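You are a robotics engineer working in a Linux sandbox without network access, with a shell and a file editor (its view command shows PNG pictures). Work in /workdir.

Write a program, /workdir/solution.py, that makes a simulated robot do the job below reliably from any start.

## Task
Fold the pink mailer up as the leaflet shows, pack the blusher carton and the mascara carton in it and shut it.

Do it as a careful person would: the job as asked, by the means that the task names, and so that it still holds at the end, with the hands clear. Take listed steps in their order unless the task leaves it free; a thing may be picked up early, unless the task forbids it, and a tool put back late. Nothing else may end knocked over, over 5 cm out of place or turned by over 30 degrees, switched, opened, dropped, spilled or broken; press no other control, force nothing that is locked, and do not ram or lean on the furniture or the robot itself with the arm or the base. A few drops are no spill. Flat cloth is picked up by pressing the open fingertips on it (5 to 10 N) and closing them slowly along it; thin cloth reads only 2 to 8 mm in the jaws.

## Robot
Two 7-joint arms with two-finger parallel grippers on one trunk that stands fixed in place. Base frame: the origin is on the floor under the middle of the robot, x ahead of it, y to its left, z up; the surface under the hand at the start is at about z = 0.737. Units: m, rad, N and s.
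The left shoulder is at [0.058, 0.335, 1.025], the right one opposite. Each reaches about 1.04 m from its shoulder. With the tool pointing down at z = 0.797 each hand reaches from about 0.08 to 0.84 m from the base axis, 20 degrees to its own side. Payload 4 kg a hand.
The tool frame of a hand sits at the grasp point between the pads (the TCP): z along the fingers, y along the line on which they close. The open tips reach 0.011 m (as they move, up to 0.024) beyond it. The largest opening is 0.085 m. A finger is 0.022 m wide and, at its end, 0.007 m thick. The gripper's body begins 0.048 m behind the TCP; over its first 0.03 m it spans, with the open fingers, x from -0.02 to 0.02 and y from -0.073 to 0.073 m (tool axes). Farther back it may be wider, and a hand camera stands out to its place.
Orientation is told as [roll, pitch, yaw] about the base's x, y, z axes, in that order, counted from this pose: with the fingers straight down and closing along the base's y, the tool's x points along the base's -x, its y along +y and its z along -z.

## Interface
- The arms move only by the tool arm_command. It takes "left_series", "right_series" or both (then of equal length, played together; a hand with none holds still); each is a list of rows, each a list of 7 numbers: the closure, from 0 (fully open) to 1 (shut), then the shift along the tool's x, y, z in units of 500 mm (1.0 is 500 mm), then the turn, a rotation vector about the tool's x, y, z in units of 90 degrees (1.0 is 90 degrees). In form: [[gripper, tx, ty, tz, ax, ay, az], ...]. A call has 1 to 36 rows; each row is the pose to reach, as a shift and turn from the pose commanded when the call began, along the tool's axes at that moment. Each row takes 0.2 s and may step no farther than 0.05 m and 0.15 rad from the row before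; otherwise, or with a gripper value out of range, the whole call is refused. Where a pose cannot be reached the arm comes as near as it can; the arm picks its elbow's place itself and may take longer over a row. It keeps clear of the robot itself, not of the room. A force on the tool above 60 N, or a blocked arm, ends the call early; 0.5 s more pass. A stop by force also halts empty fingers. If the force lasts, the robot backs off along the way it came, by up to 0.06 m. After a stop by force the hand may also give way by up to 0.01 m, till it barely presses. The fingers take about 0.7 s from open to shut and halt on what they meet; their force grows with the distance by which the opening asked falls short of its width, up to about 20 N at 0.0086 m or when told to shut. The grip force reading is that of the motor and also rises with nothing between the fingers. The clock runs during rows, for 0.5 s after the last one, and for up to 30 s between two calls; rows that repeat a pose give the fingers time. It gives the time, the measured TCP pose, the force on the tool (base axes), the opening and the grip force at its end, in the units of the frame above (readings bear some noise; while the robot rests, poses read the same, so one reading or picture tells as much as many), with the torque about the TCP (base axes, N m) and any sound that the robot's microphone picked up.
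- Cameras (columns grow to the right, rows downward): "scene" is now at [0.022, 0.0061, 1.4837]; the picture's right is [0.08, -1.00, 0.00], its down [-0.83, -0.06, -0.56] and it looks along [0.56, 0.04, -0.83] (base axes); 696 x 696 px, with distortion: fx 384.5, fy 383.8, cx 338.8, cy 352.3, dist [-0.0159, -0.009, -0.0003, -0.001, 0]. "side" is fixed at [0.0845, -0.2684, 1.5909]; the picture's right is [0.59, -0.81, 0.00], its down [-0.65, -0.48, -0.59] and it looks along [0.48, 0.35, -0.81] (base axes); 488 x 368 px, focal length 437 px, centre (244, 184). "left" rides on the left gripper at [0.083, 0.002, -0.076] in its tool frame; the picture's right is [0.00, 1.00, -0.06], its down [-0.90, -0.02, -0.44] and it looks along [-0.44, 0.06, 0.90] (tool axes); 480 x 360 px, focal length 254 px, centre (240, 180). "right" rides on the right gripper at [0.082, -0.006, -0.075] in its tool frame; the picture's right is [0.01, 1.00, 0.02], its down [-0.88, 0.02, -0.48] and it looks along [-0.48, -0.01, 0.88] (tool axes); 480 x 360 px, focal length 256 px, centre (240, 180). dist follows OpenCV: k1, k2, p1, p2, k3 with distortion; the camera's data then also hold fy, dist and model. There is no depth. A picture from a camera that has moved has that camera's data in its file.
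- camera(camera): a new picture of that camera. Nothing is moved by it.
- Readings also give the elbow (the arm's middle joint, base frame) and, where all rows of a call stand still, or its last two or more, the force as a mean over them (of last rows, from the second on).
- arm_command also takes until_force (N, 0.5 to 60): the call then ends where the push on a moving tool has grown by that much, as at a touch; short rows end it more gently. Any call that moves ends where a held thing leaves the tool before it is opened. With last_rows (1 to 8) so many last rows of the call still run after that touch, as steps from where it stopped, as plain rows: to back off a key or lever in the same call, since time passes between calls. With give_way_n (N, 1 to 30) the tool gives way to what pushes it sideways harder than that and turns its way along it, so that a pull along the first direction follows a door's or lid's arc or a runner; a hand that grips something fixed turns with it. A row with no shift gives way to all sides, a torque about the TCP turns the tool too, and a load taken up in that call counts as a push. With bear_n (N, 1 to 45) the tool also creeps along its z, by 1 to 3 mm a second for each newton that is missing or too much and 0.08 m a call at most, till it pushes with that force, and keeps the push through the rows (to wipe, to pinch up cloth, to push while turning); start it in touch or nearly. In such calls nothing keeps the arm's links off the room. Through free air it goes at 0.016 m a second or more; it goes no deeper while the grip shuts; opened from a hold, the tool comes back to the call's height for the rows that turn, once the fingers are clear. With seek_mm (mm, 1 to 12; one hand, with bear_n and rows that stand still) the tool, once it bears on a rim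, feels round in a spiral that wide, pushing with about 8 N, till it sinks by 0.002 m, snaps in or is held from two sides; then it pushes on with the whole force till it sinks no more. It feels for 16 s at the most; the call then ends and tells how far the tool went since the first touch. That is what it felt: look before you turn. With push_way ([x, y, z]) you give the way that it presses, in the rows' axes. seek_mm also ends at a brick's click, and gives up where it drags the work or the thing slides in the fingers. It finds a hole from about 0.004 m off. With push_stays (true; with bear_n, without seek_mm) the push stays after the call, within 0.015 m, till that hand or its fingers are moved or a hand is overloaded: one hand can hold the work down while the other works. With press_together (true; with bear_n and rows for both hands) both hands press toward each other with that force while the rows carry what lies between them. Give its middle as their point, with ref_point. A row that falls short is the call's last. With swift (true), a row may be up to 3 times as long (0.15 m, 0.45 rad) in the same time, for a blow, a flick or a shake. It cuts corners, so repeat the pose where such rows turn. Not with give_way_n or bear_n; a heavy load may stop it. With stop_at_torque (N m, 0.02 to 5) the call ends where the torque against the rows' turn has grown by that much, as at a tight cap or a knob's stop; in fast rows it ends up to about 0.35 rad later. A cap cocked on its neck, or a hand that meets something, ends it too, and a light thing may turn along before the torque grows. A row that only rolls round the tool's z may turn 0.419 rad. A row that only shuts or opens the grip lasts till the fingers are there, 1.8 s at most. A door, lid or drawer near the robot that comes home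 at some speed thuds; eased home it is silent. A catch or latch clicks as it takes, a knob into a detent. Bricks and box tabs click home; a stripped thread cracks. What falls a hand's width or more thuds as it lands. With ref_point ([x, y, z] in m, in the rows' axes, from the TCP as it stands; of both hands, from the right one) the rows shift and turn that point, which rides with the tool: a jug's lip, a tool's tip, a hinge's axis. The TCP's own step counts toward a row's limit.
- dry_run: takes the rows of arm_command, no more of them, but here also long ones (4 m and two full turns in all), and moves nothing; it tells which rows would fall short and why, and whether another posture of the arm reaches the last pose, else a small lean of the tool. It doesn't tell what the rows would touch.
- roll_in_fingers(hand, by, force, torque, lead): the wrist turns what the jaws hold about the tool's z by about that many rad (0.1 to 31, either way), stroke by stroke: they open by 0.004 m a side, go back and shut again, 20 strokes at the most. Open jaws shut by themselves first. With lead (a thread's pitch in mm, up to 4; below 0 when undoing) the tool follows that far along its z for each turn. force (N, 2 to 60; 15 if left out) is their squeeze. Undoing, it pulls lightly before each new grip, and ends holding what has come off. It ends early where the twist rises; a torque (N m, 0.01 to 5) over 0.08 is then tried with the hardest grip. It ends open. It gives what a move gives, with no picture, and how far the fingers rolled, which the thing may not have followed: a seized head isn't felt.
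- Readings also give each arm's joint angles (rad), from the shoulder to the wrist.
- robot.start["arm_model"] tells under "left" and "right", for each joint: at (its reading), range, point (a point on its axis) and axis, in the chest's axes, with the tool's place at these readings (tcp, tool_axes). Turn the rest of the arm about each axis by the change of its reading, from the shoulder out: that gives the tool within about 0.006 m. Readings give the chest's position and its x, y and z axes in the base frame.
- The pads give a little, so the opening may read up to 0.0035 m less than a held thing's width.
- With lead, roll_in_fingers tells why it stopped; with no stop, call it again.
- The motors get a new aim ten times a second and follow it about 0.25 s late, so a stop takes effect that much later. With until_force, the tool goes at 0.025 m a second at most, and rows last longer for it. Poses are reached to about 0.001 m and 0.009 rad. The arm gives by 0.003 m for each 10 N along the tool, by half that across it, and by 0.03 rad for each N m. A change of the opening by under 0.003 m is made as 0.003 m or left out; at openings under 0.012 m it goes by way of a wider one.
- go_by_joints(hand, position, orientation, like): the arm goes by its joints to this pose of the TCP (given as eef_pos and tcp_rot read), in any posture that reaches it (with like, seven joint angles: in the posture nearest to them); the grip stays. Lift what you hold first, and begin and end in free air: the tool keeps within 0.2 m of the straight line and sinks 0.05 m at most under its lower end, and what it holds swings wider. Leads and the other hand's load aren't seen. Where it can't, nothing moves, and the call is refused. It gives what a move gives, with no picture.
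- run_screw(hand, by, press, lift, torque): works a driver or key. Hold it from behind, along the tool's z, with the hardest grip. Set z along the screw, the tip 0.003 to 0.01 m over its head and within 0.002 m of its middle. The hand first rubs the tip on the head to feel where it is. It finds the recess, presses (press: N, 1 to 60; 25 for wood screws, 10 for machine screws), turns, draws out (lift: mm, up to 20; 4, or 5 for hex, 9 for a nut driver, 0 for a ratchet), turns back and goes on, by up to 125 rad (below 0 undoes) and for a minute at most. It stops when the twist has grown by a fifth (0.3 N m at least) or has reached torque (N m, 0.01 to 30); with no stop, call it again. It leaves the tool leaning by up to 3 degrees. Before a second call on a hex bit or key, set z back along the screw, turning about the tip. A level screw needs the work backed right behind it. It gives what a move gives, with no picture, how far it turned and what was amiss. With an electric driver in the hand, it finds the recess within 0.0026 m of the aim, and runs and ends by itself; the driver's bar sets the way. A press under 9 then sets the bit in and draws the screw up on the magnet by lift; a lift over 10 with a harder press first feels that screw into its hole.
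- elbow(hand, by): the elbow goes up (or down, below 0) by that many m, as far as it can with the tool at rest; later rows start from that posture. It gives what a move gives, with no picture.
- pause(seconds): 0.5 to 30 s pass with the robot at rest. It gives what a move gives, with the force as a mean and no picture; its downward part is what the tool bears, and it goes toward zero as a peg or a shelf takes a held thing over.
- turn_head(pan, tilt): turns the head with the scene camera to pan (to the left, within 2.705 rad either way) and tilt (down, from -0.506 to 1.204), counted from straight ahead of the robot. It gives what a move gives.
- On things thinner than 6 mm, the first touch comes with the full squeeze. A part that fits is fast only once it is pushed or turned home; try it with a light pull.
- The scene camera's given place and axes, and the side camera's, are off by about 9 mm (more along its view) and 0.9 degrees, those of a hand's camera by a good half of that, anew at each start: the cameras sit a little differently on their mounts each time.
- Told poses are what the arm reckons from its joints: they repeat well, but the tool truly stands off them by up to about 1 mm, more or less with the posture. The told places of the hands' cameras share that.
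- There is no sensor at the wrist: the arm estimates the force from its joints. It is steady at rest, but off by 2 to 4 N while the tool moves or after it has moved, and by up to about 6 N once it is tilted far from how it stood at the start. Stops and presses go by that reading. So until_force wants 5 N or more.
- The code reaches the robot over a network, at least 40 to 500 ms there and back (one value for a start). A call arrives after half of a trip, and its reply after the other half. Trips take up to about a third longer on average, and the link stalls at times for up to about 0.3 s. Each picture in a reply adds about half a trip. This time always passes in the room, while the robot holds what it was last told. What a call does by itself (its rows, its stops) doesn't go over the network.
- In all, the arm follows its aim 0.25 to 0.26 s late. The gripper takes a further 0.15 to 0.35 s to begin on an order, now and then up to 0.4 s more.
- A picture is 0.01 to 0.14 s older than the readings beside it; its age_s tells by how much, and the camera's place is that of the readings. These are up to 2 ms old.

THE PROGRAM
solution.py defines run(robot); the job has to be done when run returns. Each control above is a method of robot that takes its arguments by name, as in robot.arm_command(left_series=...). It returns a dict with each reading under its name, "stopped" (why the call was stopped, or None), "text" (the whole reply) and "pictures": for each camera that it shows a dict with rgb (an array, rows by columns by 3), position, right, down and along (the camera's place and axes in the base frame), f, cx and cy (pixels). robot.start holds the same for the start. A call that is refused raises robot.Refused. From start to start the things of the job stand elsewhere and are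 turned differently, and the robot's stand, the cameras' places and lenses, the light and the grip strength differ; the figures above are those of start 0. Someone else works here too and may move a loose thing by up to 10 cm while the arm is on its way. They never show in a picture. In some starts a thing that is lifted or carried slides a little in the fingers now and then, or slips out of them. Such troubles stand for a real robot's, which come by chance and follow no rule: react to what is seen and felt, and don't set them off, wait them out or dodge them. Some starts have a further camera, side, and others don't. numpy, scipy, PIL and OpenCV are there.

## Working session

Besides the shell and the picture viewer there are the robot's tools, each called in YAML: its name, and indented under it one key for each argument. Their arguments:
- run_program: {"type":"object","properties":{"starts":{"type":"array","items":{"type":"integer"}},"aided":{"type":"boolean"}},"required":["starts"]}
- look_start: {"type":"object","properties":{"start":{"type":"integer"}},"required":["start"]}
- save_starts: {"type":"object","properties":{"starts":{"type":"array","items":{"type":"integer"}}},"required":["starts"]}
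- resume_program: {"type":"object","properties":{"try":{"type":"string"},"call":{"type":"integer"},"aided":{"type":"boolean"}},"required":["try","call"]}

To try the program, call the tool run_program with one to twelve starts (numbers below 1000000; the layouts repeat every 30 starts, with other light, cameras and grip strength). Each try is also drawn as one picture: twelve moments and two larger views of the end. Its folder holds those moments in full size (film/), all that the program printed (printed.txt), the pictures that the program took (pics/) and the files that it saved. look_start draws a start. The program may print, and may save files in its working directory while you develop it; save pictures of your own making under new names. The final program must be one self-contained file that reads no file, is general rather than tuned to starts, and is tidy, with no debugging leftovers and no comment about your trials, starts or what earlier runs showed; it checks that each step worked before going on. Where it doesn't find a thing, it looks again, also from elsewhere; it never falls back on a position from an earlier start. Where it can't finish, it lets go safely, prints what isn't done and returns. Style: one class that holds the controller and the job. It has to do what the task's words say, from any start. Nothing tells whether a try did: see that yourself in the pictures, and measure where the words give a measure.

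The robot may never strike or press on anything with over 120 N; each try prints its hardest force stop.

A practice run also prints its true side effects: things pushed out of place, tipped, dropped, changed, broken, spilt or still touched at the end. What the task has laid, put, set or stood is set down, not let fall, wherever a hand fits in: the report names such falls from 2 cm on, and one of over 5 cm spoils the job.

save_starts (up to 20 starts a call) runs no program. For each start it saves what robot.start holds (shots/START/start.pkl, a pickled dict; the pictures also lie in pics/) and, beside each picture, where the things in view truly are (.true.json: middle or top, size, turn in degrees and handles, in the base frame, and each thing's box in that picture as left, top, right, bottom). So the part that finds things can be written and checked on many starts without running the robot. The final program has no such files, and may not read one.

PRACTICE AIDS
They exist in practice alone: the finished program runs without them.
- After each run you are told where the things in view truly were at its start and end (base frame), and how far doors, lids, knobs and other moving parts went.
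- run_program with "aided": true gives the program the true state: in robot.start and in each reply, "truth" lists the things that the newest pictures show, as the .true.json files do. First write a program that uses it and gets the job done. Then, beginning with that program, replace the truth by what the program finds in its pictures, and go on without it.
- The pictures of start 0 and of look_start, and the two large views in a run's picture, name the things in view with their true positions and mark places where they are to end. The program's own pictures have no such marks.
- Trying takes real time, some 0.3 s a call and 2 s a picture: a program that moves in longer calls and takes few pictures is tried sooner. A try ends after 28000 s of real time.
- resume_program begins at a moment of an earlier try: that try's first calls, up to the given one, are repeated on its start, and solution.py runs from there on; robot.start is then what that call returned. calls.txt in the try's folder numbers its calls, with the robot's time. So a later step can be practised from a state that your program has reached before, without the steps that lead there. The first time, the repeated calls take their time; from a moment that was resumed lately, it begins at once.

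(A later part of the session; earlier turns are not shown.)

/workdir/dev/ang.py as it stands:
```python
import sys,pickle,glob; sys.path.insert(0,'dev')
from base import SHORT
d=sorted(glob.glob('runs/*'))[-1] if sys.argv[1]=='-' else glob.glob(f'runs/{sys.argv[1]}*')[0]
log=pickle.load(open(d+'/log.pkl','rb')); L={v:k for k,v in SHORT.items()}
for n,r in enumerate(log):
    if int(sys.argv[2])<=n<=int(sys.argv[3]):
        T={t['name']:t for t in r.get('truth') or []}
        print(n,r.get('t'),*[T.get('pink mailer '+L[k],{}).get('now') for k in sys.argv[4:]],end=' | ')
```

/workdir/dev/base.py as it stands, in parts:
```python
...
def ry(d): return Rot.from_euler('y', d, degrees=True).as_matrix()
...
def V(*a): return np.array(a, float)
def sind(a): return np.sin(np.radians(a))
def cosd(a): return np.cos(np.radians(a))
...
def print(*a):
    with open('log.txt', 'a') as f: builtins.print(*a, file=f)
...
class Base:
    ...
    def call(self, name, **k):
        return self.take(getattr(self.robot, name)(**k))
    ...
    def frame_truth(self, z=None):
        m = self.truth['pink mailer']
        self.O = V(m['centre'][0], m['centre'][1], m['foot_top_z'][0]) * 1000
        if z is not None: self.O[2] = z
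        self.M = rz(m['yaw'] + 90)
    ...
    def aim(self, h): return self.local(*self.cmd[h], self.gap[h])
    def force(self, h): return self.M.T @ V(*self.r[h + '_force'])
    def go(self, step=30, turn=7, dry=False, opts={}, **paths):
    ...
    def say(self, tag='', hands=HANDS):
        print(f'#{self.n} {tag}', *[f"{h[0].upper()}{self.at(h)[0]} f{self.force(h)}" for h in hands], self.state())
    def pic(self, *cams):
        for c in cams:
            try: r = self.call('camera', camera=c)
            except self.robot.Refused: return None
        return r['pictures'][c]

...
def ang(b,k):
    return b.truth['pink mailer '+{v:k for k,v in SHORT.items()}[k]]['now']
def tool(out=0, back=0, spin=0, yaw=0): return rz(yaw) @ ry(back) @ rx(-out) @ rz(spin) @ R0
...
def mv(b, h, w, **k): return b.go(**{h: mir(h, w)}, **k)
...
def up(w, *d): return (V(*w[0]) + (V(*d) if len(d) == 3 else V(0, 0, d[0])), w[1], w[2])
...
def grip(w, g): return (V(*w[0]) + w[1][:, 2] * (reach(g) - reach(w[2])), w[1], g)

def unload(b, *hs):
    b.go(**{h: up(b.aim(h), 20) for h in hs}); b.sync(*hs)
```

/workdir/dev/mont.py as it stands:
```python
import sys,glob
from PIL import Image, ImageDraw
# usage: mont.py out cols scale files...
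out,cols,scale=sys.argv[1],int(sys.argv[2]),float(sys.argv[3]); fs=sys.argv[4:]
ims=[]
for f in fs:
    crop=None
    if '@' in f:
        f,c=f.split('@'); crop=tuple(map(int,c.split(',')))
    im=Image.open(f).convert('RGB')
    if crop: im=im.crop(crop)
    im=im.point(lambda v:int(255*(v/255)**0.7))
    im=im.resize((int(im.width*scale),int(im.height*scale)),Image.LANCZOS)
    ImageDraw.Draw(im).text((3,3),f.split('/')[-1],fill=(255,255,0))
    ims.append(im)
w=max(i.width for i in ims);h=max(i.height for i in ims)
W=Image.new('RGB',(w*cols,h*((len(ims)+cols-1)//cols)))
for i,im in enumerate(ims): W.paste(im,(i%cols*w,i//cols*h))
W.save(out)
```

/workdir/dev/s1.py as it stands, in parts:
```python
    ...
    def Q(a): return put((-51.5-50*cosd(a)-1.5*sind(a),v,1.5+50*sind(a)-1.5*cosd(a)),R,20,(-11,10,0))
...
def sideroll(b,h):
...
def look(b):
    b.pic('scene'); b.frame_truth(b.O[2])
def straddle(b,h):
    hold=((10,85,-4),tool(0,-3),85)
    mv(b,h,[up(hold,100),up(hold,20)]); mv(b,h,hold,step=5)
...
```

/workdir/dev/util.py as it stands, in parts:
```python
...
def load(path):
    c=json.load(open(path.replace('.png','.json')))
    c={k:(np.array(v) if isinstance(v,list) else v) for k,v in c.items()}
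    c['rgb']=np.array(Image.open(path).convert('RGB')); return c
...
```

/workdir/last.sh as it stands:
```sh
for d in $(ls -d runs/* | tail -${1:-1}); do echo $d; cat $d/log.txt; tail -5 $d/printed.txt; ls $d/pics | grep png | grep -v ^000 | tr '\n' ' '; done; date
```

View /workdir/v/a.png

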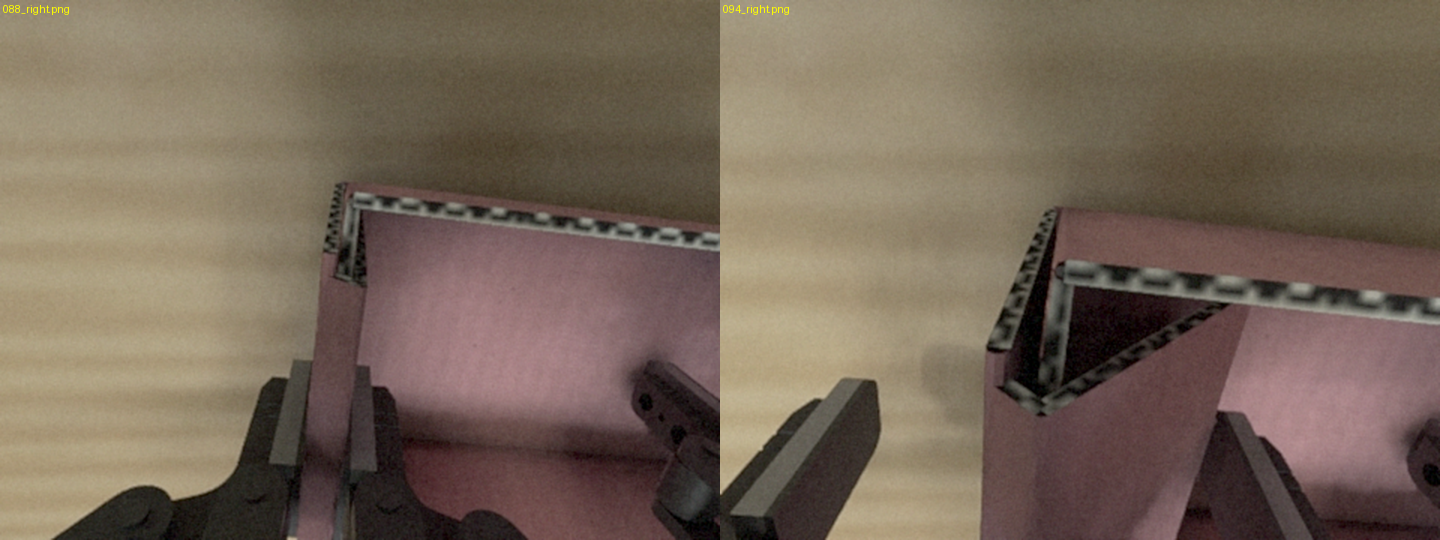

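```bash
cd /workdir && cat > dev/e11.py <<'E'
def main(b):
    b.pic('scene'); b.frame_truth(749); h='right'
    b.gap[h]=0
    b.say('start')
    p,R,g=b.aim(h)
    for d in (3,6,9,12,15,18,21):
        b.go(**{h:(p-V(0,0,d),R,0)},step=3); b.say(d,[h]); print(b.r[h+'_gripper_width'])
    b.pic(h)
    b.go(**{h:(p-V(0,0,12),R,0)},step=3)
    b.go(**{h:[grip(b.aim(h),60)]*3}); b.say('open',[h])
    b.pic(h)
E
cat dev/base.py dev/s1.py dev/e11.py > solution.py
```

```text
(no output)
```

resume_program:
  try: "021_start18"
  call: 69
  aided: true

```text
start 18: the program ran to its end; ended at 188 s after 9 calls; force stops 1, the hardest at 61 N; side effects: mailer is still touched; mailer right side is still touched; mailer right inner is still touched; mailer left side is still touched; picture: runs/022_start18/film.png
truly, at the start (base frame, m): pink mailer middle [0.404, -0.059, 0.75], turned -92.0 degrees; blusher carton middle [0.593, -0.36, 0.757], turned -52.0 degrees; pink mailer inside top [0.408, -0.059, 0.752], turned -92.0 degrees; mascara carton middle [0.501, 0.312, 0.758], turned 134.0 degrees; pink mailer right back ear middle [0.483, -0.169, 0.75], turned to 0.0 degrees (shut 90.0, open 0.0); pink mailer right lid wing middle [0.565, -0.164, 0.75], turned to 0.0 degrees (shut 90.0, open 0.0); pink mailer right wall top middle [0.4, -0.214, 0.75], turned to -0.0 degrees (shut 90.0, open 0.0); pink mailer left inner wall middle [0.409, 0.129, 0.75], turned to -0.0 degrees (shut 90.0, open 0.0); pink mailer right outer wall middle [0.401, -0.179, 0.75], turned to -0.0 degrees (shut 90.0, open 0.0); pink mailer right inner wall middle [0.399, -0.248, 0.75], turned to -0.0 degrees (shut 90.0, open 0.0); pink mailer left wall top middle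 [0.408, 0.096, 0.75], turned to -0.0 degrees (shut 90.0, open 0.0); pink mailer left back ear middle [0.488, 0.046, 0.75], turned to 0.0 degrees (shut 90.0, open 0.0); pink mailer left lid wing middle [0.571, 0.036, 0.75], turned to 0.0 degrees (shut 90.0, open 0.0); pink mailer back wall middle [0.487, -0.062, 0.75], turned to -0.0 degrees (shut 90.0, open 0.0); pink mailer left outer wall middle [0.407, 0.061, 0.75], turned to -0.0 degrees (shut 90.0, open 0.0); pink mailer lid middle [0.568, -0.064, 0.75], turned to -0.0 degrees (shut 90.0, open 0.0)
truly, at the end (base frame, m): pink mailer middle [0.407, -0.062, 0.75], turned -95.0 degrees; blusher carton middle [0.593, -0.36, 0.757], turned -52.0 degrees; pink mailer inside top [0.411, -0.063, 0.752], turned -95.0 degrees; mascara carton middle [0.501, 0.312, 0.758], turned 134.0 degrees; pink mailer right wall top middle [0.4, -0.147, 0.815], turned to 59.4 degrees (shut 90.0, open 0.0); pink mailer right inner wall middle [0.4, -0.144, 0.786], turned to 120.2 degrees (shut 90.0, open 0.0); pink mailer right outer wall middle [0.4, -0.15, 0.782], turned to 90.4 degrees (shut 90.0, open 0.0); pink mailer left back ear middle [0.45, 0.023, 0.784], turned to 81.5 degrees (shut 90.0, open 0.0); pink mailer left outer wall middle [0.417, 0.057, 0.75], turned to 0.0 degrees (shut 90.0, open 0.0); pink mailer right back ear middle [0.435, -0.15, 0.784], turned to 89.9 degrees (shut 90.0, open 0.0); pink mailer right front ear middle [0.366, -0.144, 0.784], turned to 89.9 degrees (shut 90.0, open 0.0); pink mailer left front ear middle [0.38, 0.028, 0.784], turned to 82.0 degrees (shut 90.0, open 0.0); pink mailer left wall top middle [0.42, 0.092, 0.75], turned to 0.1 degrees (shut 90.0, open 0.0); pink mailer back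 wall middle [0.465, -0.067, 0.781], turned to 78.2 degrees (shut 90.0, open 0.0); pink mailer front wall middle [0.35, -0.057, 0.781], turned to 80.1 degrees (shut 90.0, open 0.0); pink mailer right lid wing middle [0.495, -0.17, 0.85], turned to -0.2 degrees (shut 90.0, open 0.0)
truly, parts that move: pink mailer right back ear turns from 90 (shut) to 0 (open) degrees: 0 at the start, -40.3 to 144 on the way, 89.9 at the end; pink mailer right lid wing turns from 90 (shut) to 0 (open) degrees: 0 at the start, -2.5 to 5 on the way, -0.2 at the end; pink mailer right wall top turns from 90 (shut) to 0 (open) degrees: -0 at the start, -0 to 74.2 on the way, 59.4 at the end; pink mailer left inner wall turns from 90 (shut) to 0 (open) degrees: -0 at the start, -0 to -0 on the way, -0 at the end; pink mailer right outer wall turns from 90 (shut) to 0 (open) degrees: -0 at the start, -0 to 90.6 on the way, 90.4 at the end; pink mailer right inner wall turns from 90 (shut) to 0 (open) degrees: -0 at the start, -0 to 120.2 on the way, 120.2 at the end; pink mailer left wall top turns from 90 (shut) to 0 (open) degrees: -0 at the start, -0 to 0.1 on the way, 0.1 at the end; pink mailer left back ear turns from 90 (shut) to 0 (open) degrees: 0 at the start, -40.3 to 146.6 on the way, 81.5 at the end
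```

```bash
cd /workdir && sh last.sh
```

```text
runs/022_start18
#1 start L[10.7 83.6  2.8] f[-0.9  3.6 15.9] R[  1.  -84.9  35.1] f[-0.7  1.4  9.2] F=80 B=76 lFE=82 rFE=90 lBE=82 rBE=90 rO=90 rT=61 rI=118 | box [0. 0. 1.] y0 t0
#2 3 R[  1.  -84.8  35.1] f[-1.7  0.1 16.8]  | box [0. 0. 1.] y0 t0
0.0091
#3 6 R[  1.  -84.8  35.1] f[-2.5 -1.1 24.6]  | box [0. 0. 1.] y0 t0
0.0091
#4 9 R[  1.  -84.8  35.1] f[-2.8 -2.3 32.3] rT=60 | box [0. 0. 1.] y0 t0
0.0091
#5 12 R[  1.  -84.8  35. ] f[-3.8 -3.2 39.3] rI=120 | box [0. 0. 1.] y0 t0
0.0091
#6 15 R[  1.  -84.8  35. ] f[-5.  -4.4 46.6]  | box [0. 0. 1.] y0 t0
0.0091
#7 18 R[  1.1 -84.7  35. ] f[-6.2 -5.6 53.7] B=78 | box [0. 0. 1.] y0 t0
0.0091
   ! 8 ['stopped in row 1 (right hand): the force on the tool passed its limit at 61 N (the readings are from after the stop); the commanded pose is now the measured one']
#8 STOP L[11.6 83.5  3.1] f[-0.1  0.4  1.7] R[  1.8 -84.5  35.1] f[-0.6  1.   4.4]  | box [1.  0.1 1. ] y0 t0
091_scene.png 099_scene.png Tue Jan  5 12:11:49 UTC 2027
```

```bash
cd /workdir && cat >> dev/s1.py <<'E'
def earpt(s,a,r,d): return V(s*(51.5+r*cosd(a)-d*sind(a)),85.5,1.5+r*sind(a)+d*cosd(a))
def square(b,h,s,a0,a1=93):
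    R=tool(0,-6)
    w=(earpt(s,a0,30,30),R,40)
    mv(b,h,[up(w,50),w]); mv(b,h,[grip(w,0)]*3); b.say('pinch',[h])
    w=grip(w,0)
    piv=V(s*51.5,0,1.5); Q=ry(-s*(a1-a0))
    w=(piv+Q@(w[0]-piv),Q@R,0)
    mv(b,h,w,turn=4); b.say('pulled',[h])
    mv(b,h,[grip(w,40)]*3+[up(grip(w,40),50)]); b.say('free',[h])
E
cat > dev/e11.py <<'E'
def main(b):
    b.pic('scene'); b.frame_truth(749)
    unload(b,'left'); b.say('start')
    square(b,'left',1,ang(b,'B'))
    square(b,'left',-1,ang(b,'F'))
    look(b); b.say('sq')
    straddle(b,'left')
    sideroll(b,'right'); look(b); b.say('end')
E
cat dev/base.py dev/s1.py dev/e11.py > solution.py
```

```text
(no output)
```

resume_program:
  try: "021_start18"
  call: 62
  aided: true

```text
start 18: the program ran to its end; ended at 211 s after 27 calls; force stops 0; side effects: mailer is still touched; mailer right inner is still touched; mailer left side is still touched; picture: runs/023_start18/film.png
truly, at the start (base frame, m): pink mailer middle [0.404, -0.059, 0.75], turned -92.0 degrees; blusher carton middle [0.593, -0.36, 0.757], turned -52.0 degrees; pink mailer inside top [0.408, -0.059, 0.752], turned -92.0 degrees; mascara carton middle [0.501, 0.312, 0.758], turned 134.0 degrees; pink mailer right back ear middle [0.483, -0.169, 0.75], turned to 0.0 degrees (shut 90.0, open 0.0); pink mailer right lid wing middle [0.565, -0.164, 0.75], turned to 0.0 degrees (shut 90.0, open 0.0); pink mailer right wall top middle [0.4, -0.214, 0.75], turned to -0.0 degrees (shut 90.0, open 0.0); pink mailer left inner wall middle [0.409, 0.129, 0.75], turned to -0.0 degrees (shut 90.0, open 0.0); pink mailer right outer wall middle [0.401, -0.179, 0.75], turned to -0.0 degrees (shut 90.0, open 0.0); pink mailer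 right inner wall middle [0.399, -0.248, 0.75], turned to -0.0 degrees (shut 90.0, open 0.0); pink mailer left wall top middle [0.408, 0.096, 0.75], turned to -0.0 degrees (shut 90.0, open 0.0); pink mailer left back ear middle [0.488, 0.046, 0.75], turned to 0.0 degrees (shut 90.0, open 0.0); pink mailer left lid wing middle [0.571, 0.036, 0.75], turned to 0.0 degrees (shut 90.0, open 0.0); pink mailer back wall middle [0.487, -0.062, 0.75], turned to -0.0 degrees (shut 90.0, open 0.0); pink mailer left outer wall middle [0.407, 0.061, 0.75], turned to -0.0 degrees (shut 90.0, open 0.0); pink mailer lid middle [0.568, -0.064, 0.75], turned to -0.0 degrees (shut 90.0, open 0.0)
truly, at the end (base frame, m): pink mailer middle [0.405, -0.064, 0.75], turned -95.0 degrees; blusher carton middle [0.593, -0.36, 0.757], turned -52.0 degrees; pink mailer inside top [0.409, -0.064, 0.752], turned -95.0 degrees; mascara carton middle [0.501, 0.312, 0.758], turned 134.0 degrees; pink mailer right outer wall middle [0.397, -0.152, 0.782], turned to 89.8 degrees (shut 90.0, open 0.0); pink mailer right inner wall middle [0.398, -0.145, 0.785], turned to 109.4 degrees (shut 90.0, open 0.0); pink mailer right front ear middle [0.367, -0.146, 0.782], turned to 89.5 degrees (shut 90.0, open 0.0); pink mailer left back ear middle [0.446, 0.021, 0.783], turned to 81.5 degrees (shut 90.0, open 0.0); pink mailer right back ear middle [0.431, -0.151, 0.783], turned to 89.5 degrees (shut 90.0, open 0.0); pink mailer right wall top middle [0.398, -0.148, 0.815], turned to 69.3 degrees (shut 90.0, open 0.0); pink mailer left outer wall middle [0.416, 0.056, 0.75], turned to -0.0 degrees (shut 90.0, open 0.0); pink mailer left front ear middle [0.382, 0.027, 0.782], turned to 82.1 degrees (shut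 90.0, open 0.0); pink mailer left wall top middle [0.419, 0.091, 0.75], turned to 0.1 degrees (shut 90.0, open 0.0); pink mailer back wall middle [0.461, -0.068, 0.782], turned to 82.3 degrees (shut 90.0, open 0.0); pink mailer front wall middle [0.352, -0.059, 0.781], turned to 85.7 degrees (shut 90.0, open 0.0); pink mailer left inner wall middle [0.422, 0.125, 0.75], turned to -0.0 degrees (shut 90.0, open 0.0)
truly, parts that move: pink mailer right back ear turns from 90 (shut) to 0 (open) degrees: 0 at the start, -40.3 to 144 on the way, 89.5 at the end; pink mailer right lid wing turns from 90 (shut) to 0 (open) degrees: 0 at the start, -2.5 to 5 on the way, -0.2 at the end; pink mailer right wall top turns from 90 (shut) to 0 (open) degrees: -0 at the start, -0 to 84.1 on the way, 69.3 at the end; pink mailer left inner wall turns from 90 (shut) to 0 (open) degrees: -0 at the start, -0 to -0 on the way, -0 at the end; pink mailer right outer wall turns from 90 (shut) to 0 (open) degrees: -0 at the start, -0 to 90.4 on the way, 89.8 at the end; pink mailer right inner wall turns from 90 (shut) to 0 (open) degrees: -0 at the start, -0 to 110.8 on the way, 109.4 at the end; pink mailer left wall top turns from 90 (shut) to 0 (open) degrees: -0 at the start, -0 to 0.1 on the way, 0.1 at the end; pink mailer left back ear turns from 90 (shut) to 0 (open) degrees: 0 at the start, -40.3 to 146.6 on the way, 81.5 at the end
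```

```bash
cd /workdir && sh last.sh
```

```text
runs/023_start18
#2 start L[ 9.8 84.6 16.2] f[-0.7 -0.6 -0.6] R[  21.7 -119.4  140.1] f[1.5 1.3 0.8] F=80 B=76 lFE=82 lBE=82 rBE=81 rT=41 rI=35 | box [0. 0. 1.] y0 t0
#4 pinch L[30.1 85.4 36.9] f[1.5 0.2 2.5] LID=-29 lBE=89 | box [1.  0.1 1. ] y1 t0
#5 pulled L[20.2 84.5 29.2] f[ 1.1 -0.3  3.7] B=93 | box [ 2.2 -1.8  2. ] y2 t0
#6 free L[19.4 84.7 80.1] f[-0.6  0.4  0.6] B=86 lBE=82 | box [ 1.2 -1.9  1. ] y2 t0
#8 pinch L[-26.8  84.7  35.6] f[-0.6  0.3  1. ] lFE=90 | box [-1.  -0.1  1. ] y0 t0
#9 pulled L[-20.9  84.4  29.4] f[0.3 1.1 2.7] F=93 B=84 | box [-0.9 -1.1  1. ] y0 t0
#10 free L[-19.6  84.8  80.7] f[ 0.5 -0.8 -0.6] F=88 lFE=82 | box [-0.9 -1.1  1. ] y0 t0
#11 sq L[-18.7  85.9  80.7] f[ 0.5 -0.8 -0.6] R[  22.6 -118.3  140.1] f[1.2 1.4 0.7]  | box [0. 0. 1.] y0 t0
#15 in R[ -0.  -75.   56.9] f[-0.4 -0.1  1. ] B=82 rFE=87 rBE=86 rO=76 rT=55 rI=45 | box [0. 0. 1.] y0 t0
#16 gap R[  0.2 -69.3  61. ] f[-0.5 -5.6  0.1] rFE=91 rBE=90 rO=90 rT=48 rI=41 | box [0. 0. 2.] y0 t0
#17 upright R[ -0.4 -70.6  50. ] f[2.4 0.8 3.4] F=86 rFE=89 rO=88 rT=66 rI=54 | box [0. 0. 1.] y0 t0
#18 (36, 32, 28) R[ -1.  -76.   42.5] f[-0.8  0.9  1.9] rT=77 rI=64 | box [0. 0. 1.] y0 t0
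#19 (24, 20, 16) R[ -0.8 -81.6  35.6] f[-0.4  1.1  7.5] rT=84 rI=82 | box [0. 0. 1.] y0 t0
#20 shut R[ -0.5 -83.   35.1] f[0.  0.6 7.8] rT=75 rI=96 | box [0. 0. 1.] y0 t0
0.0141 31.4
#22 open R[ -1.1 -77.7  32.7] f[-0.2  1.1  1. ] rT=73 rI=80 | box [0. 0. 1.] y0 t0
#24 shut R[ -0.1 -85.   16.9] f[-2.1 -1.4  5.6] rO=90 rT=69 rI=111 | box [0. 0. 1.] y0 t0
0.0091 36.1
#25 open R[ -0.2 -84.5  20. ] f[0.3 0.4 1.1]  | box [ 0.1 -1.   1. ] y0 t0
#27 end L[10.9 84.3  3. ] f[-0.9  2.1 14.7] R[ -0.3 -83.5  20. ] f[0.3 0.4 1.1]  | box [0. 0. 1.] y0 t0
081_scene.png 082_scene.png 093_scene.png 104_right.png 110_right.png 111_scene.png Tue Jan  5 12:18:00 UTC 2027
```

```bash
cd /workdir && python3 - <<'E'
import pickle
L=pickle.load(open('runs/023_start18/log.pkl','rb'))
for n in (20,24,25): print(n,L[n]['text'][-400:], [k for k in L[n]])
E
python3 dev/mont.py v/a.png 2 1.5 runs/023_start18/pics/104_right.png runs/023_start18/pics/110_right.png
```

```text
20 ue: [0.57, 0.17, 0.17]
right_gripper_width: 0.0141
right_gripper_force: 31.4
right_joint angles: [-0.187, 0.836, -1.047, 2.025, 0.972, 0.878, 1.637]
right_elbow: [0.3623, -0.3961, 1.3109]
right joints allow a turn about the tool's z of: [6.283, -1.745]
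chest position: [-0.0003, 0.0, 1.0247]
chest axes: [[1.0, 0.0, 0.0003], [0.0, 1.0, -0.0001], [-0.0003, 0.0001, 1.0]]
head pan, tilt: [0.003, 1.012] ['stopped', 'text', 't', 'left_eef_pos', 'left_tcp_rot', 'left_force', 'left_mean force', 'left_torque', 'left_gripper_width', 'left_gripper_force', 'left_joint angles', 'left_elbow', 'right_eef_pos', 'right_tcp_rot', 'right_force', 'right_mean force', 'right_torque', 'right_gripper_width', 'right_gripper_force', 'right_joint angles', 'right_elbow', "right joints allow a turn about the tool's z of", 'chest position', 'chest axes', 'head pan, tilt', 'truth']
24 orque: [0.0, -0.51, -0.22]
right_gripper_width: 0.0091
right_gripper_force: 36.1
right_joint angles: [-0.159, 0.873, -1.016, 2.033, 1.031, 0.869, 1.587]
right_elbow: [0.374, -0.3889, 1.2991]
right joints allow a turn about the tool's z of: [6.283, -1.745]
chest position: [-0.0003, -0.0001, 1.0247]
chest axes: [[1.0, 0.0, 0.0003], [0.0, 1.0, 0.0], [-0.0003, 0.0, 1.0]]
head pan, tilt: [0.003, 1.012] ['stopped', 'text', 't', 'left_eef_pos', 'left_tcp_rot', 'left_force', 'left_mean force', 'left_torque', 'left_gripper_width', 'left_gripper_force', 'left_joint angles', 'left_elbow', 'right_eef_pos', 'right_tcp_rot', 'right_force', 'right_mean force', 'right_torque', 'right_gripper_width', 'right_gripper_force', 'right_joint angles', 'right_elbow', "right joints allow a turn about the tool's z of", 'chest position', 'chest axes', 'head pan, tilt', 'truth']
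25 torque: [-0.04, 0.18, 0.09]
right_gripper_width: 0.0847
right_gripper_force: 0.1
right_joint angles: [-0.145, 0.892, -0.993, 2.033, 1.052, 0.853, 1.573]
right_elbow: [0.3799, -0.3851, 1.293]
right joints allow a turn about the tool's z of: [6.283, -1.745]
chest position: [-0.0002, -0.0001, 1.0247]
chest axes: [[1.0, 0.0, 0.0002], [0.0, 1.0, 0.0], [-0.0002, 0.0, 1.0]]
head pan, tilt: [0.003, 1.012] ['stopped', 'text', 't', 'left_eef_pos', 'left_tcp_rot', 'left_force', 'left_mean force', 'left_torque', 'left_gripper_width', 'left_gripper_force', 'left_joint angles', 'left_elbow', 'right_eef_pos', 'right_tcp_rot', 'right_force', 'right_mean force', 'right_torque', 'right_gripper_width', 'right_gripper_force', 'right_joint angles', 'right_elbow', "right joints allow a turn about the tool's z of", 'chest position', 'chest axes', 'head pan, tilt', 'truth']
```

View /workdir/v/a.png

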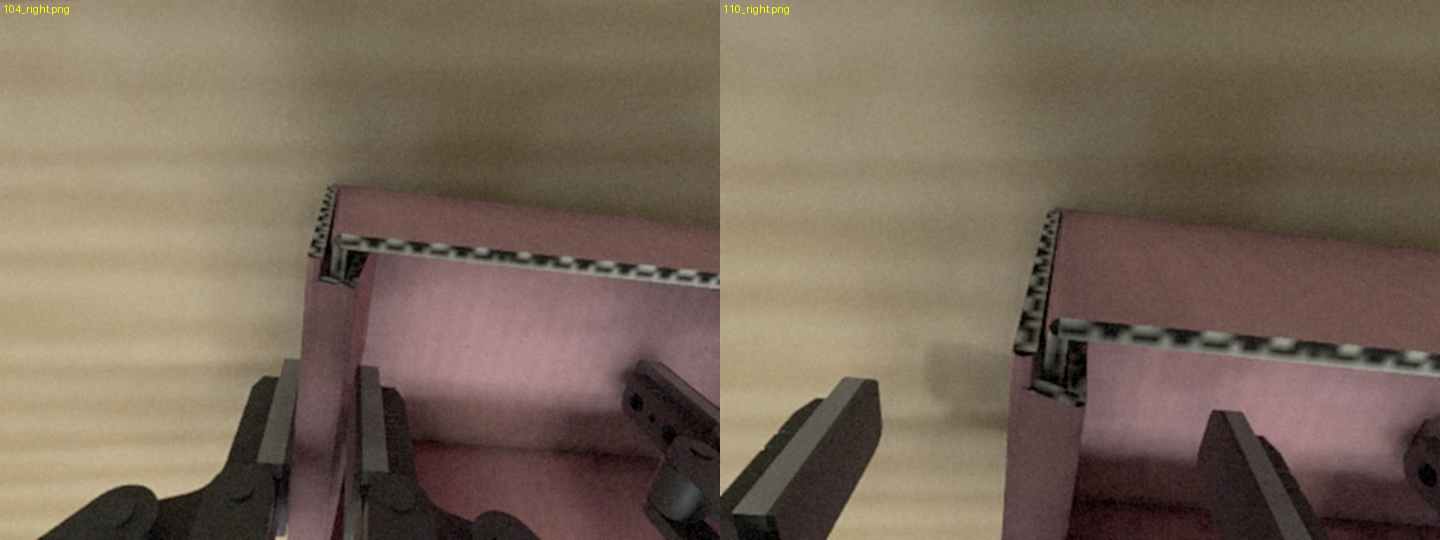

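```bash
cd /workdir && tail -5 runs/023_start18/calls.txt | cut -c1-150; cat > dev/e11.py <<'E'
def main(b):
    b.pic('scene'); b.frame_truth(749); h='right'
    b.say('start')
    mv(b,h,[((0,85,85),tool(),85),((0,83,85),tool(0,0,0),0),((0,83,85),tool(0,0,0),0)])
    for z in (70,67,64,61,58,55):
        mv(b,h,((0,83,z),tool(),0),step=5); b.say(z,[h])
    b.call('pause',seconds=3)
    mv(b,h,((0,83,90),tool(),0),step=10); b.say('off',[h])
    mv(b,h,((30,50,100),tool(-20),0),step=10); b.pic(h)
    b.call('pause',seconds=5); b.say('later')
E
cat dev/base.py dev/s1.py dev/e11.py > solution.py
```

```text
85 206.6 s arm_command
86 208.0 s arm_command
87 210.4 s arm_command
88 210.5 s camera
89 210.7 s camera
```

resume_program:
  try: "023_start18"
  call: 87
  aided: true

```text
start 18: the program ran to its end; ended at 231 s after 13 calls; force stops 0; side effects: mailer is still touched; mailer left side is still touched; picture: runs/024_start18/film.png
truly, at the start (base frame, m): pink mailer middle [0.404, -0.059, 0.75], turned -92.0 degrees; blusher carton middle [0.593, -0.36, 0.757], turned -52.0 degrees; pink mailer inside top [0.408, -0.059, 0.752], turned -92.0 degrees; mascara carton middle [0.501, 0.312, 0.758], turned 134.0 degrees; pink mailer right back ear middle [0.483, -0.169, 0.75], turned to 0.0 degrees (shut 90.0, open 0.0); pink mailer right lid wing middle [0.565, -0.164, 0.75], turned to 0.0 degrees (shut 90.0, open 0.0); pink mailer right wall top middle [0.4, -0.214, 0.75], turned to -0.0 degrees (shut 90.0, open 0.0); pink mailer left inner wall middle [0.409, 0.129, 0.75], turned to -0.0 degrees (shut 90.0, open 0.0); pink mailer right outer wall middle [0.401, -0.179, 0.75], turned to -0.0 degrees (shut 90.0, open 0.0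); pink mailer right inner wall middle [0.399, -0.248, 0.75], turned to -0.0 degrees (shut 90.0, open 0.0); pink mailer left wall top middle [0.408, 0.096, 0.75], turned to -0.0 degrees (shut 90.0, open 0.0); pink mailer left back ear middle [0.488, 0.046, 0.75], turned to 0.0 degrees (shut 90.0, open 0.0); pink mailer left lid wing middle [0.571, 0.036, 0.75], turned to 0.0 degrees (shut 90.0, open 0.0); pink mailer back wall middle [0.487, -0.062, 0.75], turned to -0.0 degrees (shut 90.0, open 0.0); pink mailer left outer wall middle [0.407, 0.061, 0.75], turned to -0.0 degrees (shut 90.0, open 0.0); pink mailer lid middle [0.568, -0.064, 0.75], turned to -0.0 degrees (shut 90.0, open 0.0)
truly, at the end (base frame, m): pink mailer middle [0.405, -0.064, 0.75], turned -95.0 degrees; blusher carton middle [0.593, -0.36, 0.757], turned -52.0 degrees; pink mailer inside top [0.409, -0.064, 0.752], turned -95.0 degrees; mascara carton middle [0.501, 0.312, 0.758], turned 134.0 degrees; pink mailer left back ear middle [0.445, 0.022, 0.783], turned to 81.5 degrees (shut 90.0, open 0.0); pink mailer left outer wall middle [0.416, 0.056, 0.75], turned to -0.0 degrees (shut 90.0, open 0.0); pink mailer left front ear middle [0.382, 0.027, 0.782], turned to 82.1 degrees (shut 90.0, open 0.0); pink mailer left wall top middle [0.419, 0.091, 0.75], turned to 0.1 degrees (shut 90.0, open 0.0); pink mailer right inner wall middle [0.396, -0.163, 0.818], turned to 62.0 degrees (shut 90.0, open 0.0); pink mailer lid middle [0.492, -0.071, 0.854], turned to -29.4 degrees (shut 90.0, open 0.0); pink mailer right lid wing middle [0.483, -0.171, 0.854], turned to -0.2 degrees (shut 90.0, open 0.0); pink mailer right back ear middle [0.43, -0.154, 0.783], turned to 81.1 degrees (shut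 90.0, open 0.0); pink mailer back wall middle [0.46, -0.068, 0.782], turned to 84.0 degrees (shut 90.0, open 0.0); pink mailer left inner wall middle [0.422, 0.125, 0.75], turned to -0.0 degrees (shut 90.0, open 0.0); pink mailer front wall middle [0.352, -0.059, 0.782], turned to 85.8 degrees (shut 90.0, open 0.0); pink mailer right wall top middle [0.394, -0.192, 0.802], turned to 44.5 degrees (shut 90.0, open 0.0)
truly, parts that move: pink mailer right back ear turns from 90 (shut) to 0 (open) degrees: 0 at the start, 0 to 94.5 on the way, 81.1 at the end; pink mailer right lid wing turns from 90 (shut) to 0 (open) degrees: 0 at the start, -0.2 to 0 on the way, -0.2 at the end; pink mailer right wall top turns from 90 (shut) to 0 (open) degrees: -0 at the start, -0 to 84.1 on the way, 44.5 at the end; pink mailer left inner wall turns from 90 (shut) to 0 (open) degrees: -0 at the start, -0 to -0 on the way, -0 at the end; pink mailer right outer wall turns from 90 (shut) to 0 (open) degrees: -0 at the start, -0 to 90.4 on the way, 49.9 at the end; pink mailer right inner wall turns from 90 (shut) to 0 (open) degrees: -0 at the start, -0 to 110.8 on the way, 62 at the end; pink mailer left wall top turns from 90 (shut) to 0 (open) degrees: -0 at the start, -0 to 0.1 on the way, 0.1 at the end; pink mailer left back ear turns from 90 (shut) to 0 (open) degrees: 0 at the start, 0 to 89.2 on the way, 81.5 at the end
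```

```bash
cd /workdir && sh last.sh
```

```text
runs/024_start18
#1 start L[10.7 84.5  2.7] f[-0.9  2.1 14.7] R[ -0.2 -83.6  19.9] f[0.3 0.4 1.1] F=86 B=82 lFE=82 rFE=90 lBE=82 rBE=90 rO=90 rT=69 rI=110 | box [0. 0. 1.] y0 t0
#3 70 R[  0.3 -82.9  70.2] f[0.1 0.4 1.5] rFE=84 rBE=81 rO=49 rT=49 rI=67 | box [0. 0. 1.] y0 t0
#4 67 R[  0.  -83.1  68.6] f[-0.2  1.   3. ]  | box [0. 0. 1.] y0 t0
#5 64 R[ -0.1 -82.2  67.8] f[-0.8  1.4  9.4] rBE=83 | box [0. 0. 1.] y0 t0
#6 61 R[  0.1 -81.3  67.4] f[-1.7  1.9 14.2] rBE=85 rI=69 | box [0. 0. 1.] y0 t0
#7 58 R[  0.1 -79.8  67.1] f[-3.2  2.2 20.9] rBE=89 rO=52 rT=46 rI=72 | box [0. 0. 1.] y0 t0
#8 55 R[  0.1 -78.5  66.9] f[-3.5  2.4 26.8] rBE=92 rT=44 rI=74 | box [0. 0. 1.] y0 t0
#10 off R[ -0.6 -83.1  89.9] f[0.3 1.1 1. ] B=84 rBE=81 rO=50 rI=62 | box [0. 0. 1.] y0 t0
   ! 11 ['right hand out of reach, approached as far as the arm can: row 5 (row 5: the arm would meet the other arm; short by 0.009 m and 0.052 rad)']
#13 later L[10.7 84.4  2.7] f[-0.9  1.6 14.8] R[ 24.8 -55.8  98.6] f[0.9 2.3 1.6] LID=-29 | box [0. 0. 1.] y0 t0
113_scene.png 125_right.png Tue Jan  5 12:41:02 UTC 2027
```

```bash
cd /workdir && python3 dev/ang.py 023 19 27 rO rT rI B F; echo; python3 dev/ang.py 024 0 3 rO rT rI; ls runs/024_start18/film; ls shots/0/pics; ls runs | head -30
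```

```text
19 201.1 89.0 84.1 82.4 82.3 85.7 | 20 203.0 89.2 75.4 96.2 82.3 85.7 | 21 None 89.2 75.2 96.4 82.3 85.7 | 22 204.6 88.2 73.0 80.5 82.3 85.7 | 23 206.6 88.7 77.7 83.4 82.3 85.7 | 24 208.0 90.1 69.2 110.8 82.3 85.7 | 25 210.4 89.8 69.3 109.5 82.3 85.7 | 26 None 89.8 69.3 109.5 82.3 85.7 | 27 None 89.8 69.3 109.4 82.3 85.7 | 
0 210.4 89.8 69.3 109.5 | 1 None 89.8 69.3 109.5 | 2 213.5 51.1 45.3 62.0 | 3 214.7 49.4 49.1 67.0 | 00_166s.png
01_176s.png
02_176s.png
03_185s.png
04_197s.png
05_197s.png
06_208s.png
07_208s.png
08_211s.png
09_222s.png
10_222s.png
11_231s.png
000_left.json
000_left.png
000_left.true.json
000_right.json
000_right.png
000_right.true.json
000_scene.json
000_scene.png
000_scene.true.json
000_side.json
000_side.png
000_side.true.json
002_start0
003_start7
004_start7
005_start7
006_start7
007_start7
008_start7
009_start7
010_start7
011_start7
012_start7
013_start18
013_start7
014_start18
015_start18
016_start18
017_start18
018_start18
019_start18
020_start18
021_start18
022_start18
023_start18
024_start18
```

```bash
cd /workdir && cat > dev/e11.py <<'E'
def main(b):
    b.pic('scene'); b.frame_truth(749); h='right'
    b.gap[h]=0
    b.say('start')
    p,R,g=b.aim(h)
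    for d in (4,8,12,15,18):
        b.go(**{h:(p-V(0,0,d),R,0)},step=3); b.say(d,[h])
        if b.force(h)[2]>48: break
    b.go(**{h:(p-V(0,0,3),R,0)},step=5)
    b.go(**{h:[grip(b.aim(h),12)]*3}); b.say('12',[h]); print(b.r[h+'_gripper_width'])
    b.go(**{h:up(b.aim(h),-8)},step=2); b.say('slide',[h])
    b.go(**{h:[grip(b.aim(h),60)]*3}); b.say('open',[h])
    for i in range(3): b.call('pause',seconds=2); b.say('later',[h])
    b.pic(h)
E
cat dev/base.py dev/s1.py dev/e11.py > solution.py
```

```text
(no output)
```

resume_program:
  try: "023_start18"
  call: 86
  aided: true

```text
start 18: the program ran to its end; ended at 227 s after 14 calls; force stops 0; side effects: mailer is still touched; mailer left side is still touched; picture: runs/025_start18/film.png
truly, at the start (base frame, m): pink mailer middle [0.404, -0.059, 0.75], turned -92.0 degrees; blusher carton middle [0.593, -0.36, 0.757], turned -52.0 degrees; pink mailer inside top [0.408, -0.059, 0.752], turned -92.0 degrees; mascara carton middle [0.501, 0.312, 0.758], turned 134.0 degrees; pink mailer right back ear middle [0.483, -0.169, 0.75], turned to 0.0 degrees (shut 90.0, open 0.0); pink mailer right lid wing middle [0.565, -0.164, 0.75], turned to 0.0 degrees (shut 90.0, open 0.0); pink mailer right wall top middle [0.4, -0.214, 0.75], turned to -0.0 degrees (shut 90.0, open 0.0); pink mailer left inner wall middle [0.409, 0.129, 0.75], turned to -0.0 degrees (shut 90.0, open 0.0); pink mailer right outer wall middle [0.401, -0.179, 0.75], turned to -0.0 degrees (shut 90.0, open 0.0); pink mailer right inner wall middle [0.399, -0.248, 0.75], turned to -0.0 degrees (shut 90.0, open 0.0); pink mailer left wall top middle [0.408, 0.096, 0.75], turned to -0.0 degrees (shut 90.0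, open 0.0); pink mailer left back ear middle [0.488, 0.046, 0.75], turned to 0.0 degrees (shut 90.0, open 0.0); pink mailer left lid wing middle [0.571, 0.036, 0.75], turned to 0.0 degrees (shut 90.0, open 0.0); pink mailer back wall middle [0.487, -0.062, 0.75], turned to -0.0 degrees (shut 90.0, open 0.0); pink mailer left outer wall middle [0.407, 0.061, 0.75], turned to -0.0 degrees (shut 90.0, open 0.0); pink mailer lid middle [0.568, -0.064, 0.75], turned to -0.0 degrees (shut 90.0, open 0.0)
truly, at the end (base frame, m): pink mailer middle [0.405, -0.064, 0.75], turned -95.0 degrees; blusher carton middle [0.593, -0.36, 0.757], turned -52.0 degrees; pink mailer inside top [0.409, -0.064, 0.752], turned -95.0 degrees; mascara carton middle [0.501, 0.312, 0.758], turned 134.0 degrees; pink mailer right outer wall middle [0.397, -0.152, 0.782], turned to 89.8 degrees (shut 90.0, open 0.0); pink mailer right inner wall middle [0.398, -0.145, 0.785], turned to 107.2 degrees (shut 90.0, open 0.0); pink mailer right front ear middle [0.367, -0.146, 0.782], turned to 89.5 degrees (shut 90.0, open 0.0); pink mailer left back ear middle [0.446, 0.021, 0.783], turned to 81.5 degrees (shut 90.0, open 0.0); pink mailer right back ear middle [0.431, -0.151, 0.783], turned to 89.5 degrees (shut 90.0, open 0.0); pink mailer right wall top middle [0.398, -0.149, 0.815], turned to 71.9 degrees (shut 90.0, open 0.0); pink mailer left outer wall middle [0.416, 0.056, 0.75], turned to -0.0 degrees (shut 90.0, open 0.0); pink mailer left front ear middle [0.382, 0.027, 0.782], turned to 82.1 degrees (shut 90.0, open 0.0); pink mailer left wall top middle [0.419, 0.091, 0.75], turned to 0.1 degrees (shut 90.0, open 0.0); pink mailer back wall middle [0.461, -0.069, 0.782], turned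 to 82.3 degrees (shut 90.0, open 0.0); pink mailer front wall middle [0.352, -0.059, 0.781], turned to 85.7 degrees (shut 90.0, open 0.0); pink mailer left inner wall middle [0.422, 0.124, 0.75], turned to -0.0 degrees (shut 90.0, open 0.0)
truly, parts that move: pink mailer right back ear turns from 90 (shut) to 0 (open) degrees: 0 at the start, 0 to 90.4 on the way, 89.5 at the end; pink mailer right lid wing turns from 90 (shut) to 0 (open) degrees: 0 at the start, -0.2 to 0 on the way, -0.2 at the end; pink mailer right wall top turns from 90 (shut) to 0 (open) degrees: -0 at the start, -0 to 84.1 on the way, 71.9 at the end; pink mailer left inner wall turns from 90 (shut) to 0 (open) degrees: -0 at the start, -0 to -0 on the way, -0 at the end; pink mailer right outer wall turns from 90 (shut) to 0 (open) degrees: -0 at the start, -0 to 90.4 on the way, 89.8 at the end; pink mailer right inner wall turns from 90 (shut) to 0 (open) degrees: -0 at the start, -0 to 110.8 on the way, 107.2 at the end; pink mailer left wall top turns from 90 (shut) to 0 (open) degrees: -0 at the start, -0 to 0.1 on the way, 0.1 at the end; pink mailer left back ear turns from 90 (shut) to 0 (open) degrees: 0 at the start, 0 to 89.2 on the way, 81.5 at the end
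```

```bash
cd /workdir && sh last.sh
```

```text
runs/025_start18
#1 start L[10.7 83.6  2.8] f[-0.5  2.  14.5] R[ -0.1 -85.1  16.9] f[-2.1 -1.4  5.6] F=86 B=82 lFE=82 rFE=90 lBE=82 rBE=90 rO=90 rT=69 rI=111 | box [0. 0. 1.] y0 t0
#2 4 R[  0.1 -85.1  16.7] f[-4.4 -2.9 14.5]  | box [ 0.1 -1.   1. ] y0 t0
#3 8 R[  0.2 -85.1  16.5] f[-3.7 -2.6 24.1]  | box [0. 0. 1.] y0 t0
#4 12 R[  0.2 -85.1  16.4] f[-4.5 -4.1 31.2]  | box [0. 0. 1.] y0 t0
#5 15 R[  0.1 -84.8  16.5] f[-5.6 -5.4 38.5]  | box [0. 0. 1.] y0 t0
#6 18 R[  0.2 -84.8  16.4] f[-7.2 -6.5 46.1] rT=71 rI=109 | box [0. 0. 1.] y0 t0
#8 12 R[  0.  -85.1  16.3] f[-1.3  0.8  0.4] rI=107 | box [ 0.1 -1.   1. ] y0 t0
0.012
#9 slide R[  0.4 -84.5   4. ] f[2.  0.4 2.8]  | box [ 0.1 -1.   1. ] y0 t0
#10 open R[  0.2 -84.5   9.5] f[ 1.5 -0.5  1.6]  | box [ 0.1 -1.   1. ] y0 t0
#11 later R[  0.2 -84.5   9.5] f[ 1.5 -0.5  1.6]  | box [ 0.1 -1.   1. ] y0 t0
#12 later R[  0.2 -84.5   9.5] f[ 1.5 -0.4  1.5]  | box [ 0.1 -1.   1. ] y0 t0
#13 later R[  0.2 -84.5   9.5] f[ 1.5 -0.4  1.5]  | box [ 0.1 -1.   1. ] y0 t0
112_scene.png 126_right.png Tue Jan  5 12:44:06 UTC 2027
```

```bash
cd /workdir && cat > dev/e11.py <<'E'
def main(b):
    b.pic('scene'); b.frame_truth(749); h='right'
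    b.say('start')
    mv(b,h,[((0,85,85),tool(),85)]); b.say('up',[h])
    mv(b,h,[((0,83,85),tool(0,0,0),0)]*2); b.say('closed',[h])
    for z in (70,67,64,61,58,55):
        mv(b,h,((0,83,z),tool(),0),step=5); b.say(z,[h])
    b.call('pause',seconds=3)
    mv(b,h,((0,83,90),tool(),0),step=10); b.say('off',[h])
    b.call('pause',seconds=5); b.say('later')
E
cat dev/base.py dev/s1.py dev/e11.py > solution.py
```

```text
(no output)
```

resume_program:
  try: "025_start18"
  call: 96
  aided: true

```text
start 18: the program ran to its end; ended at 239 s after 12 calls; force stops 0; side effects: mailer is still touched; mailer left side is still touched; picture: runs/026_start18/film.png
truly, at the start (base frame, m): pink mailer middle [0.404, -0.059, 0.75], turned -92.0 degrees; blusher carton middle [0.593, -0.36, 0.757], turned -52.0 degrees; pink mailer inside top [0.408, -0.059, 0.752], turned -92.0 degrees; mascara carton middle [0.501, 0.312, 0.758], turned 134.0 degrees; pink mailer right back ear middle [0.483, -0.169, 0.75], turned to 0.0 degrees (shut 90.0, open 0.0); pink mailer right lid wing middle [0.565, -0.164, 0.75], turned to 0.0 degrees (shut 90.0, open 0.0); pink mailer right wall top middle [0.4, -0.214, 0.75], turned to -0.0 degrees (shut 90.0, open 0.0); pink mailer left inner wall middle [0.409, 0.129, 0.75], turned to -0.0 degrees (shut 90.0, open 0.0); pink mailer right outer wall middle [0.401, -0.179, 0.75], turned to -0.0 degrees (shut 90.0, open 0.0); pink mailer right inner wall middle [0.399, -0.248, 0.75], turned to -0.0 degrees (shut 90.0, open 0.0); pink mailer left wall top middle [0.408, 0.096, 0.75], turned to -0.0 degrees (shut 90.0, open 0.0); pink mailer left back ear middle [0.488, 0.046, 0.75], turned to 0.0 degrees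 (shut 90.0, open 0.0); pink mailer left lid wing middle [0.571, 0.036, 0.75], turned to 0.0 degrees (shut 90.0, open 0.0); pink mailer back wall middle [0.487, -0.062, 0.75], turned to -0.0 degrees (shut 90.0, open 0.0); pink mailer left outer wall middle [0.407, 0.061, 0.75], turned to -0.0 degrees (shut 90.0, open 0.0); pink mailer lid middle [0.568, -0.064, 0.75], turned to -0.0 degrees (shut 90.0, open 0.0)
truly, at the end (base frame, m): pink mailer middle [0.405, -0.064, 0.75], turned -95.0 degrees; blusher carton middle [0.593, -0.36, 0.757], turned -52.0 degrees; pink mailer inside top [0.409, -0.064, 0.752], turned -95.0 degrees; mascara carton middle [0.501, 0.312, 0.758], turned 134.0 degrees; pink mailer left back ear middle [0.443, 0.022, 0.781], turned to 81.5 degrees (shut 90.0, open 0.0); pink mailer left outer wall middle [0.416, 0.056, 0.75], turned to -0.0 degrees (shut 90.0, open 0.0); pink mailer left front ear middle [0.383, 0.027, 0.781], turned to 82.1 degrees (shut 90.0, open 0.0); pink mailer right wall top middle [0.398, -0.149, 0.813], turned to 94.2 degrees (shut 90.0, open 0.0); pink mailer left wall top middle [0.419, 0.091, 0.75], turned to 0.1 degrees (shut 90.0, open 0.0); pink mailer right lid wing middle [0.475, -0.17, 0.856], turned to -0.2 degrees (shut 90.0, open 0.0); pink mailer right inner wall middle [0.398, -0.145, 0.782], turned to 85.1 degrees (shut 90.0, open 0.0); pink mailer right outer wall middle [0.398, -0.152, 0.782], turned to 89.6 degrees (shut 90.0, open 0.0); pink mailer right front ear middle [0.368, -0.146, 0.781], turned to 89.4 degrees (shut 90.0, open 0.0); pink mailer back wall middle [0.457, -0.068, 0.782], turned to 88.4 degrees (shut 90.0, open 0.0); pink mailer left inner wall middle [0.422, 0.124, 0.75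], turned to -0.0 degrees (shut 90.0, open 0.0); pink mailer front wall middle [0.353, -0.059, 0.782], turned to 88.5 degrees (shut 90.0, open 0.0)
truly, parts that move: pink mailer right back ear turns from 90 (shut) to 0 (open) degrees: 0 at the start, 0 to 0 on the way, 0 at the end; pink mailer right lid wing turns from 90 (shut) to 0 (open) degrees: 0 at the start, -0.2 to 0 on the way, -0.2 at the end; pink mailer right wall top turns from 90 (shut) to 0 (open) degrees: -0 at the start, -0 to 94.2 on the way, 94.2 at the end; pink mailer left inner wall turns from 90 (shut) to 0 (open) degrees: -0 at the start, -0 to -0 on the way, -0 at the end; pink mailer right outer wall turns from 90 (shut) to 0 (open) degrees: -0 at the start, -0 to 90.3 on the way, 89.6 at the end; pink mailer right inner wall turns from 90 (shut) to 0 (open) degrees: -0 at the start, -0 to 110.8 on the way, 85.1 at the end; pink mailer left wall top turns from 90 (shut) to 0 (open) degrees: -0 at the start, -0 to 0.1 on the way, 0.1 at the end; pink mailer left back ear turns from 90 (shut) to 0 (open) degrees: 0 at the start, 0 to 81.5 on the way, 81.5 at the end
```

```bash
cd /workdir && sh last.sh
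```

```text
runs/026_start18
#1 start L[10.8 84.3  2.8] f[-0.5  2.  14.2] R[  0.1 -83.4   9.6] f[ 1.5 -0.5  1.6] F=86 B=82 lFE=82 rFE=90 rO=90 rT=72 rI=107 | box [0. 0. 1.] y0 t0
#2 up R[ -0.5 -85.4  84.8] f[1.5 1.2 0.7]  | box [0. 0. 1.] y0 t0
#3 closed R[ -0.2 -82.7  85.4] f[0.9 1.4 1.6]  | box [0. 0. 1.] y0 t0
#4 70 R[  0.2 -82.9  69.7] f[0.1 0.6 1.1]  | box [0. 0. 1.] y0 t0
#5 67 R[  0.2 -82.8  67.6] f[ 1.8 -0.4  3. ] rT=74 rI=105 | box [0. 0. 1.] y0 t0
   ! 6 ['heard: click']
#6 64 R[  0.2 -82.6  66.8] f[ 1.5 -0.4  8.9] rT=80 rI=99 | box [0. 0. 1.] y0 t0
#7 61 R[  0.3 -81.9  66.2] f[ 0.5  0.7 14.5] F=88 B=88 LID=-29 rT=86 rI=94 | box [0. 0. 1.] y0 t0
#8 58 R[  0.5 -81.5  65.5] f[-0.8  0.1 18.5] rT=92 rI=88 | box [0. 0. 1.] y0 t0
#9 55 R[  0.6 -81.4  65.2] f[-2.   0.  24.2] rT=94 rI=85 | box [0. 0. 1.] y0 t0
#11 off R[  0.8 -83.1  90.5] f[0.5 0.  0.7]  | box [0. 0. 1.] y0 t0
#12 later L[10.8 84.3  2.7] f[-0.6  1.9 14.1] R[  0.7 -83.1  90.2] f[0.4 0.1 0.8]  | box [0. 0. 1.] y0 t0
125_scene.png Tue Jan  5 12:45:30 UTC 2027
```

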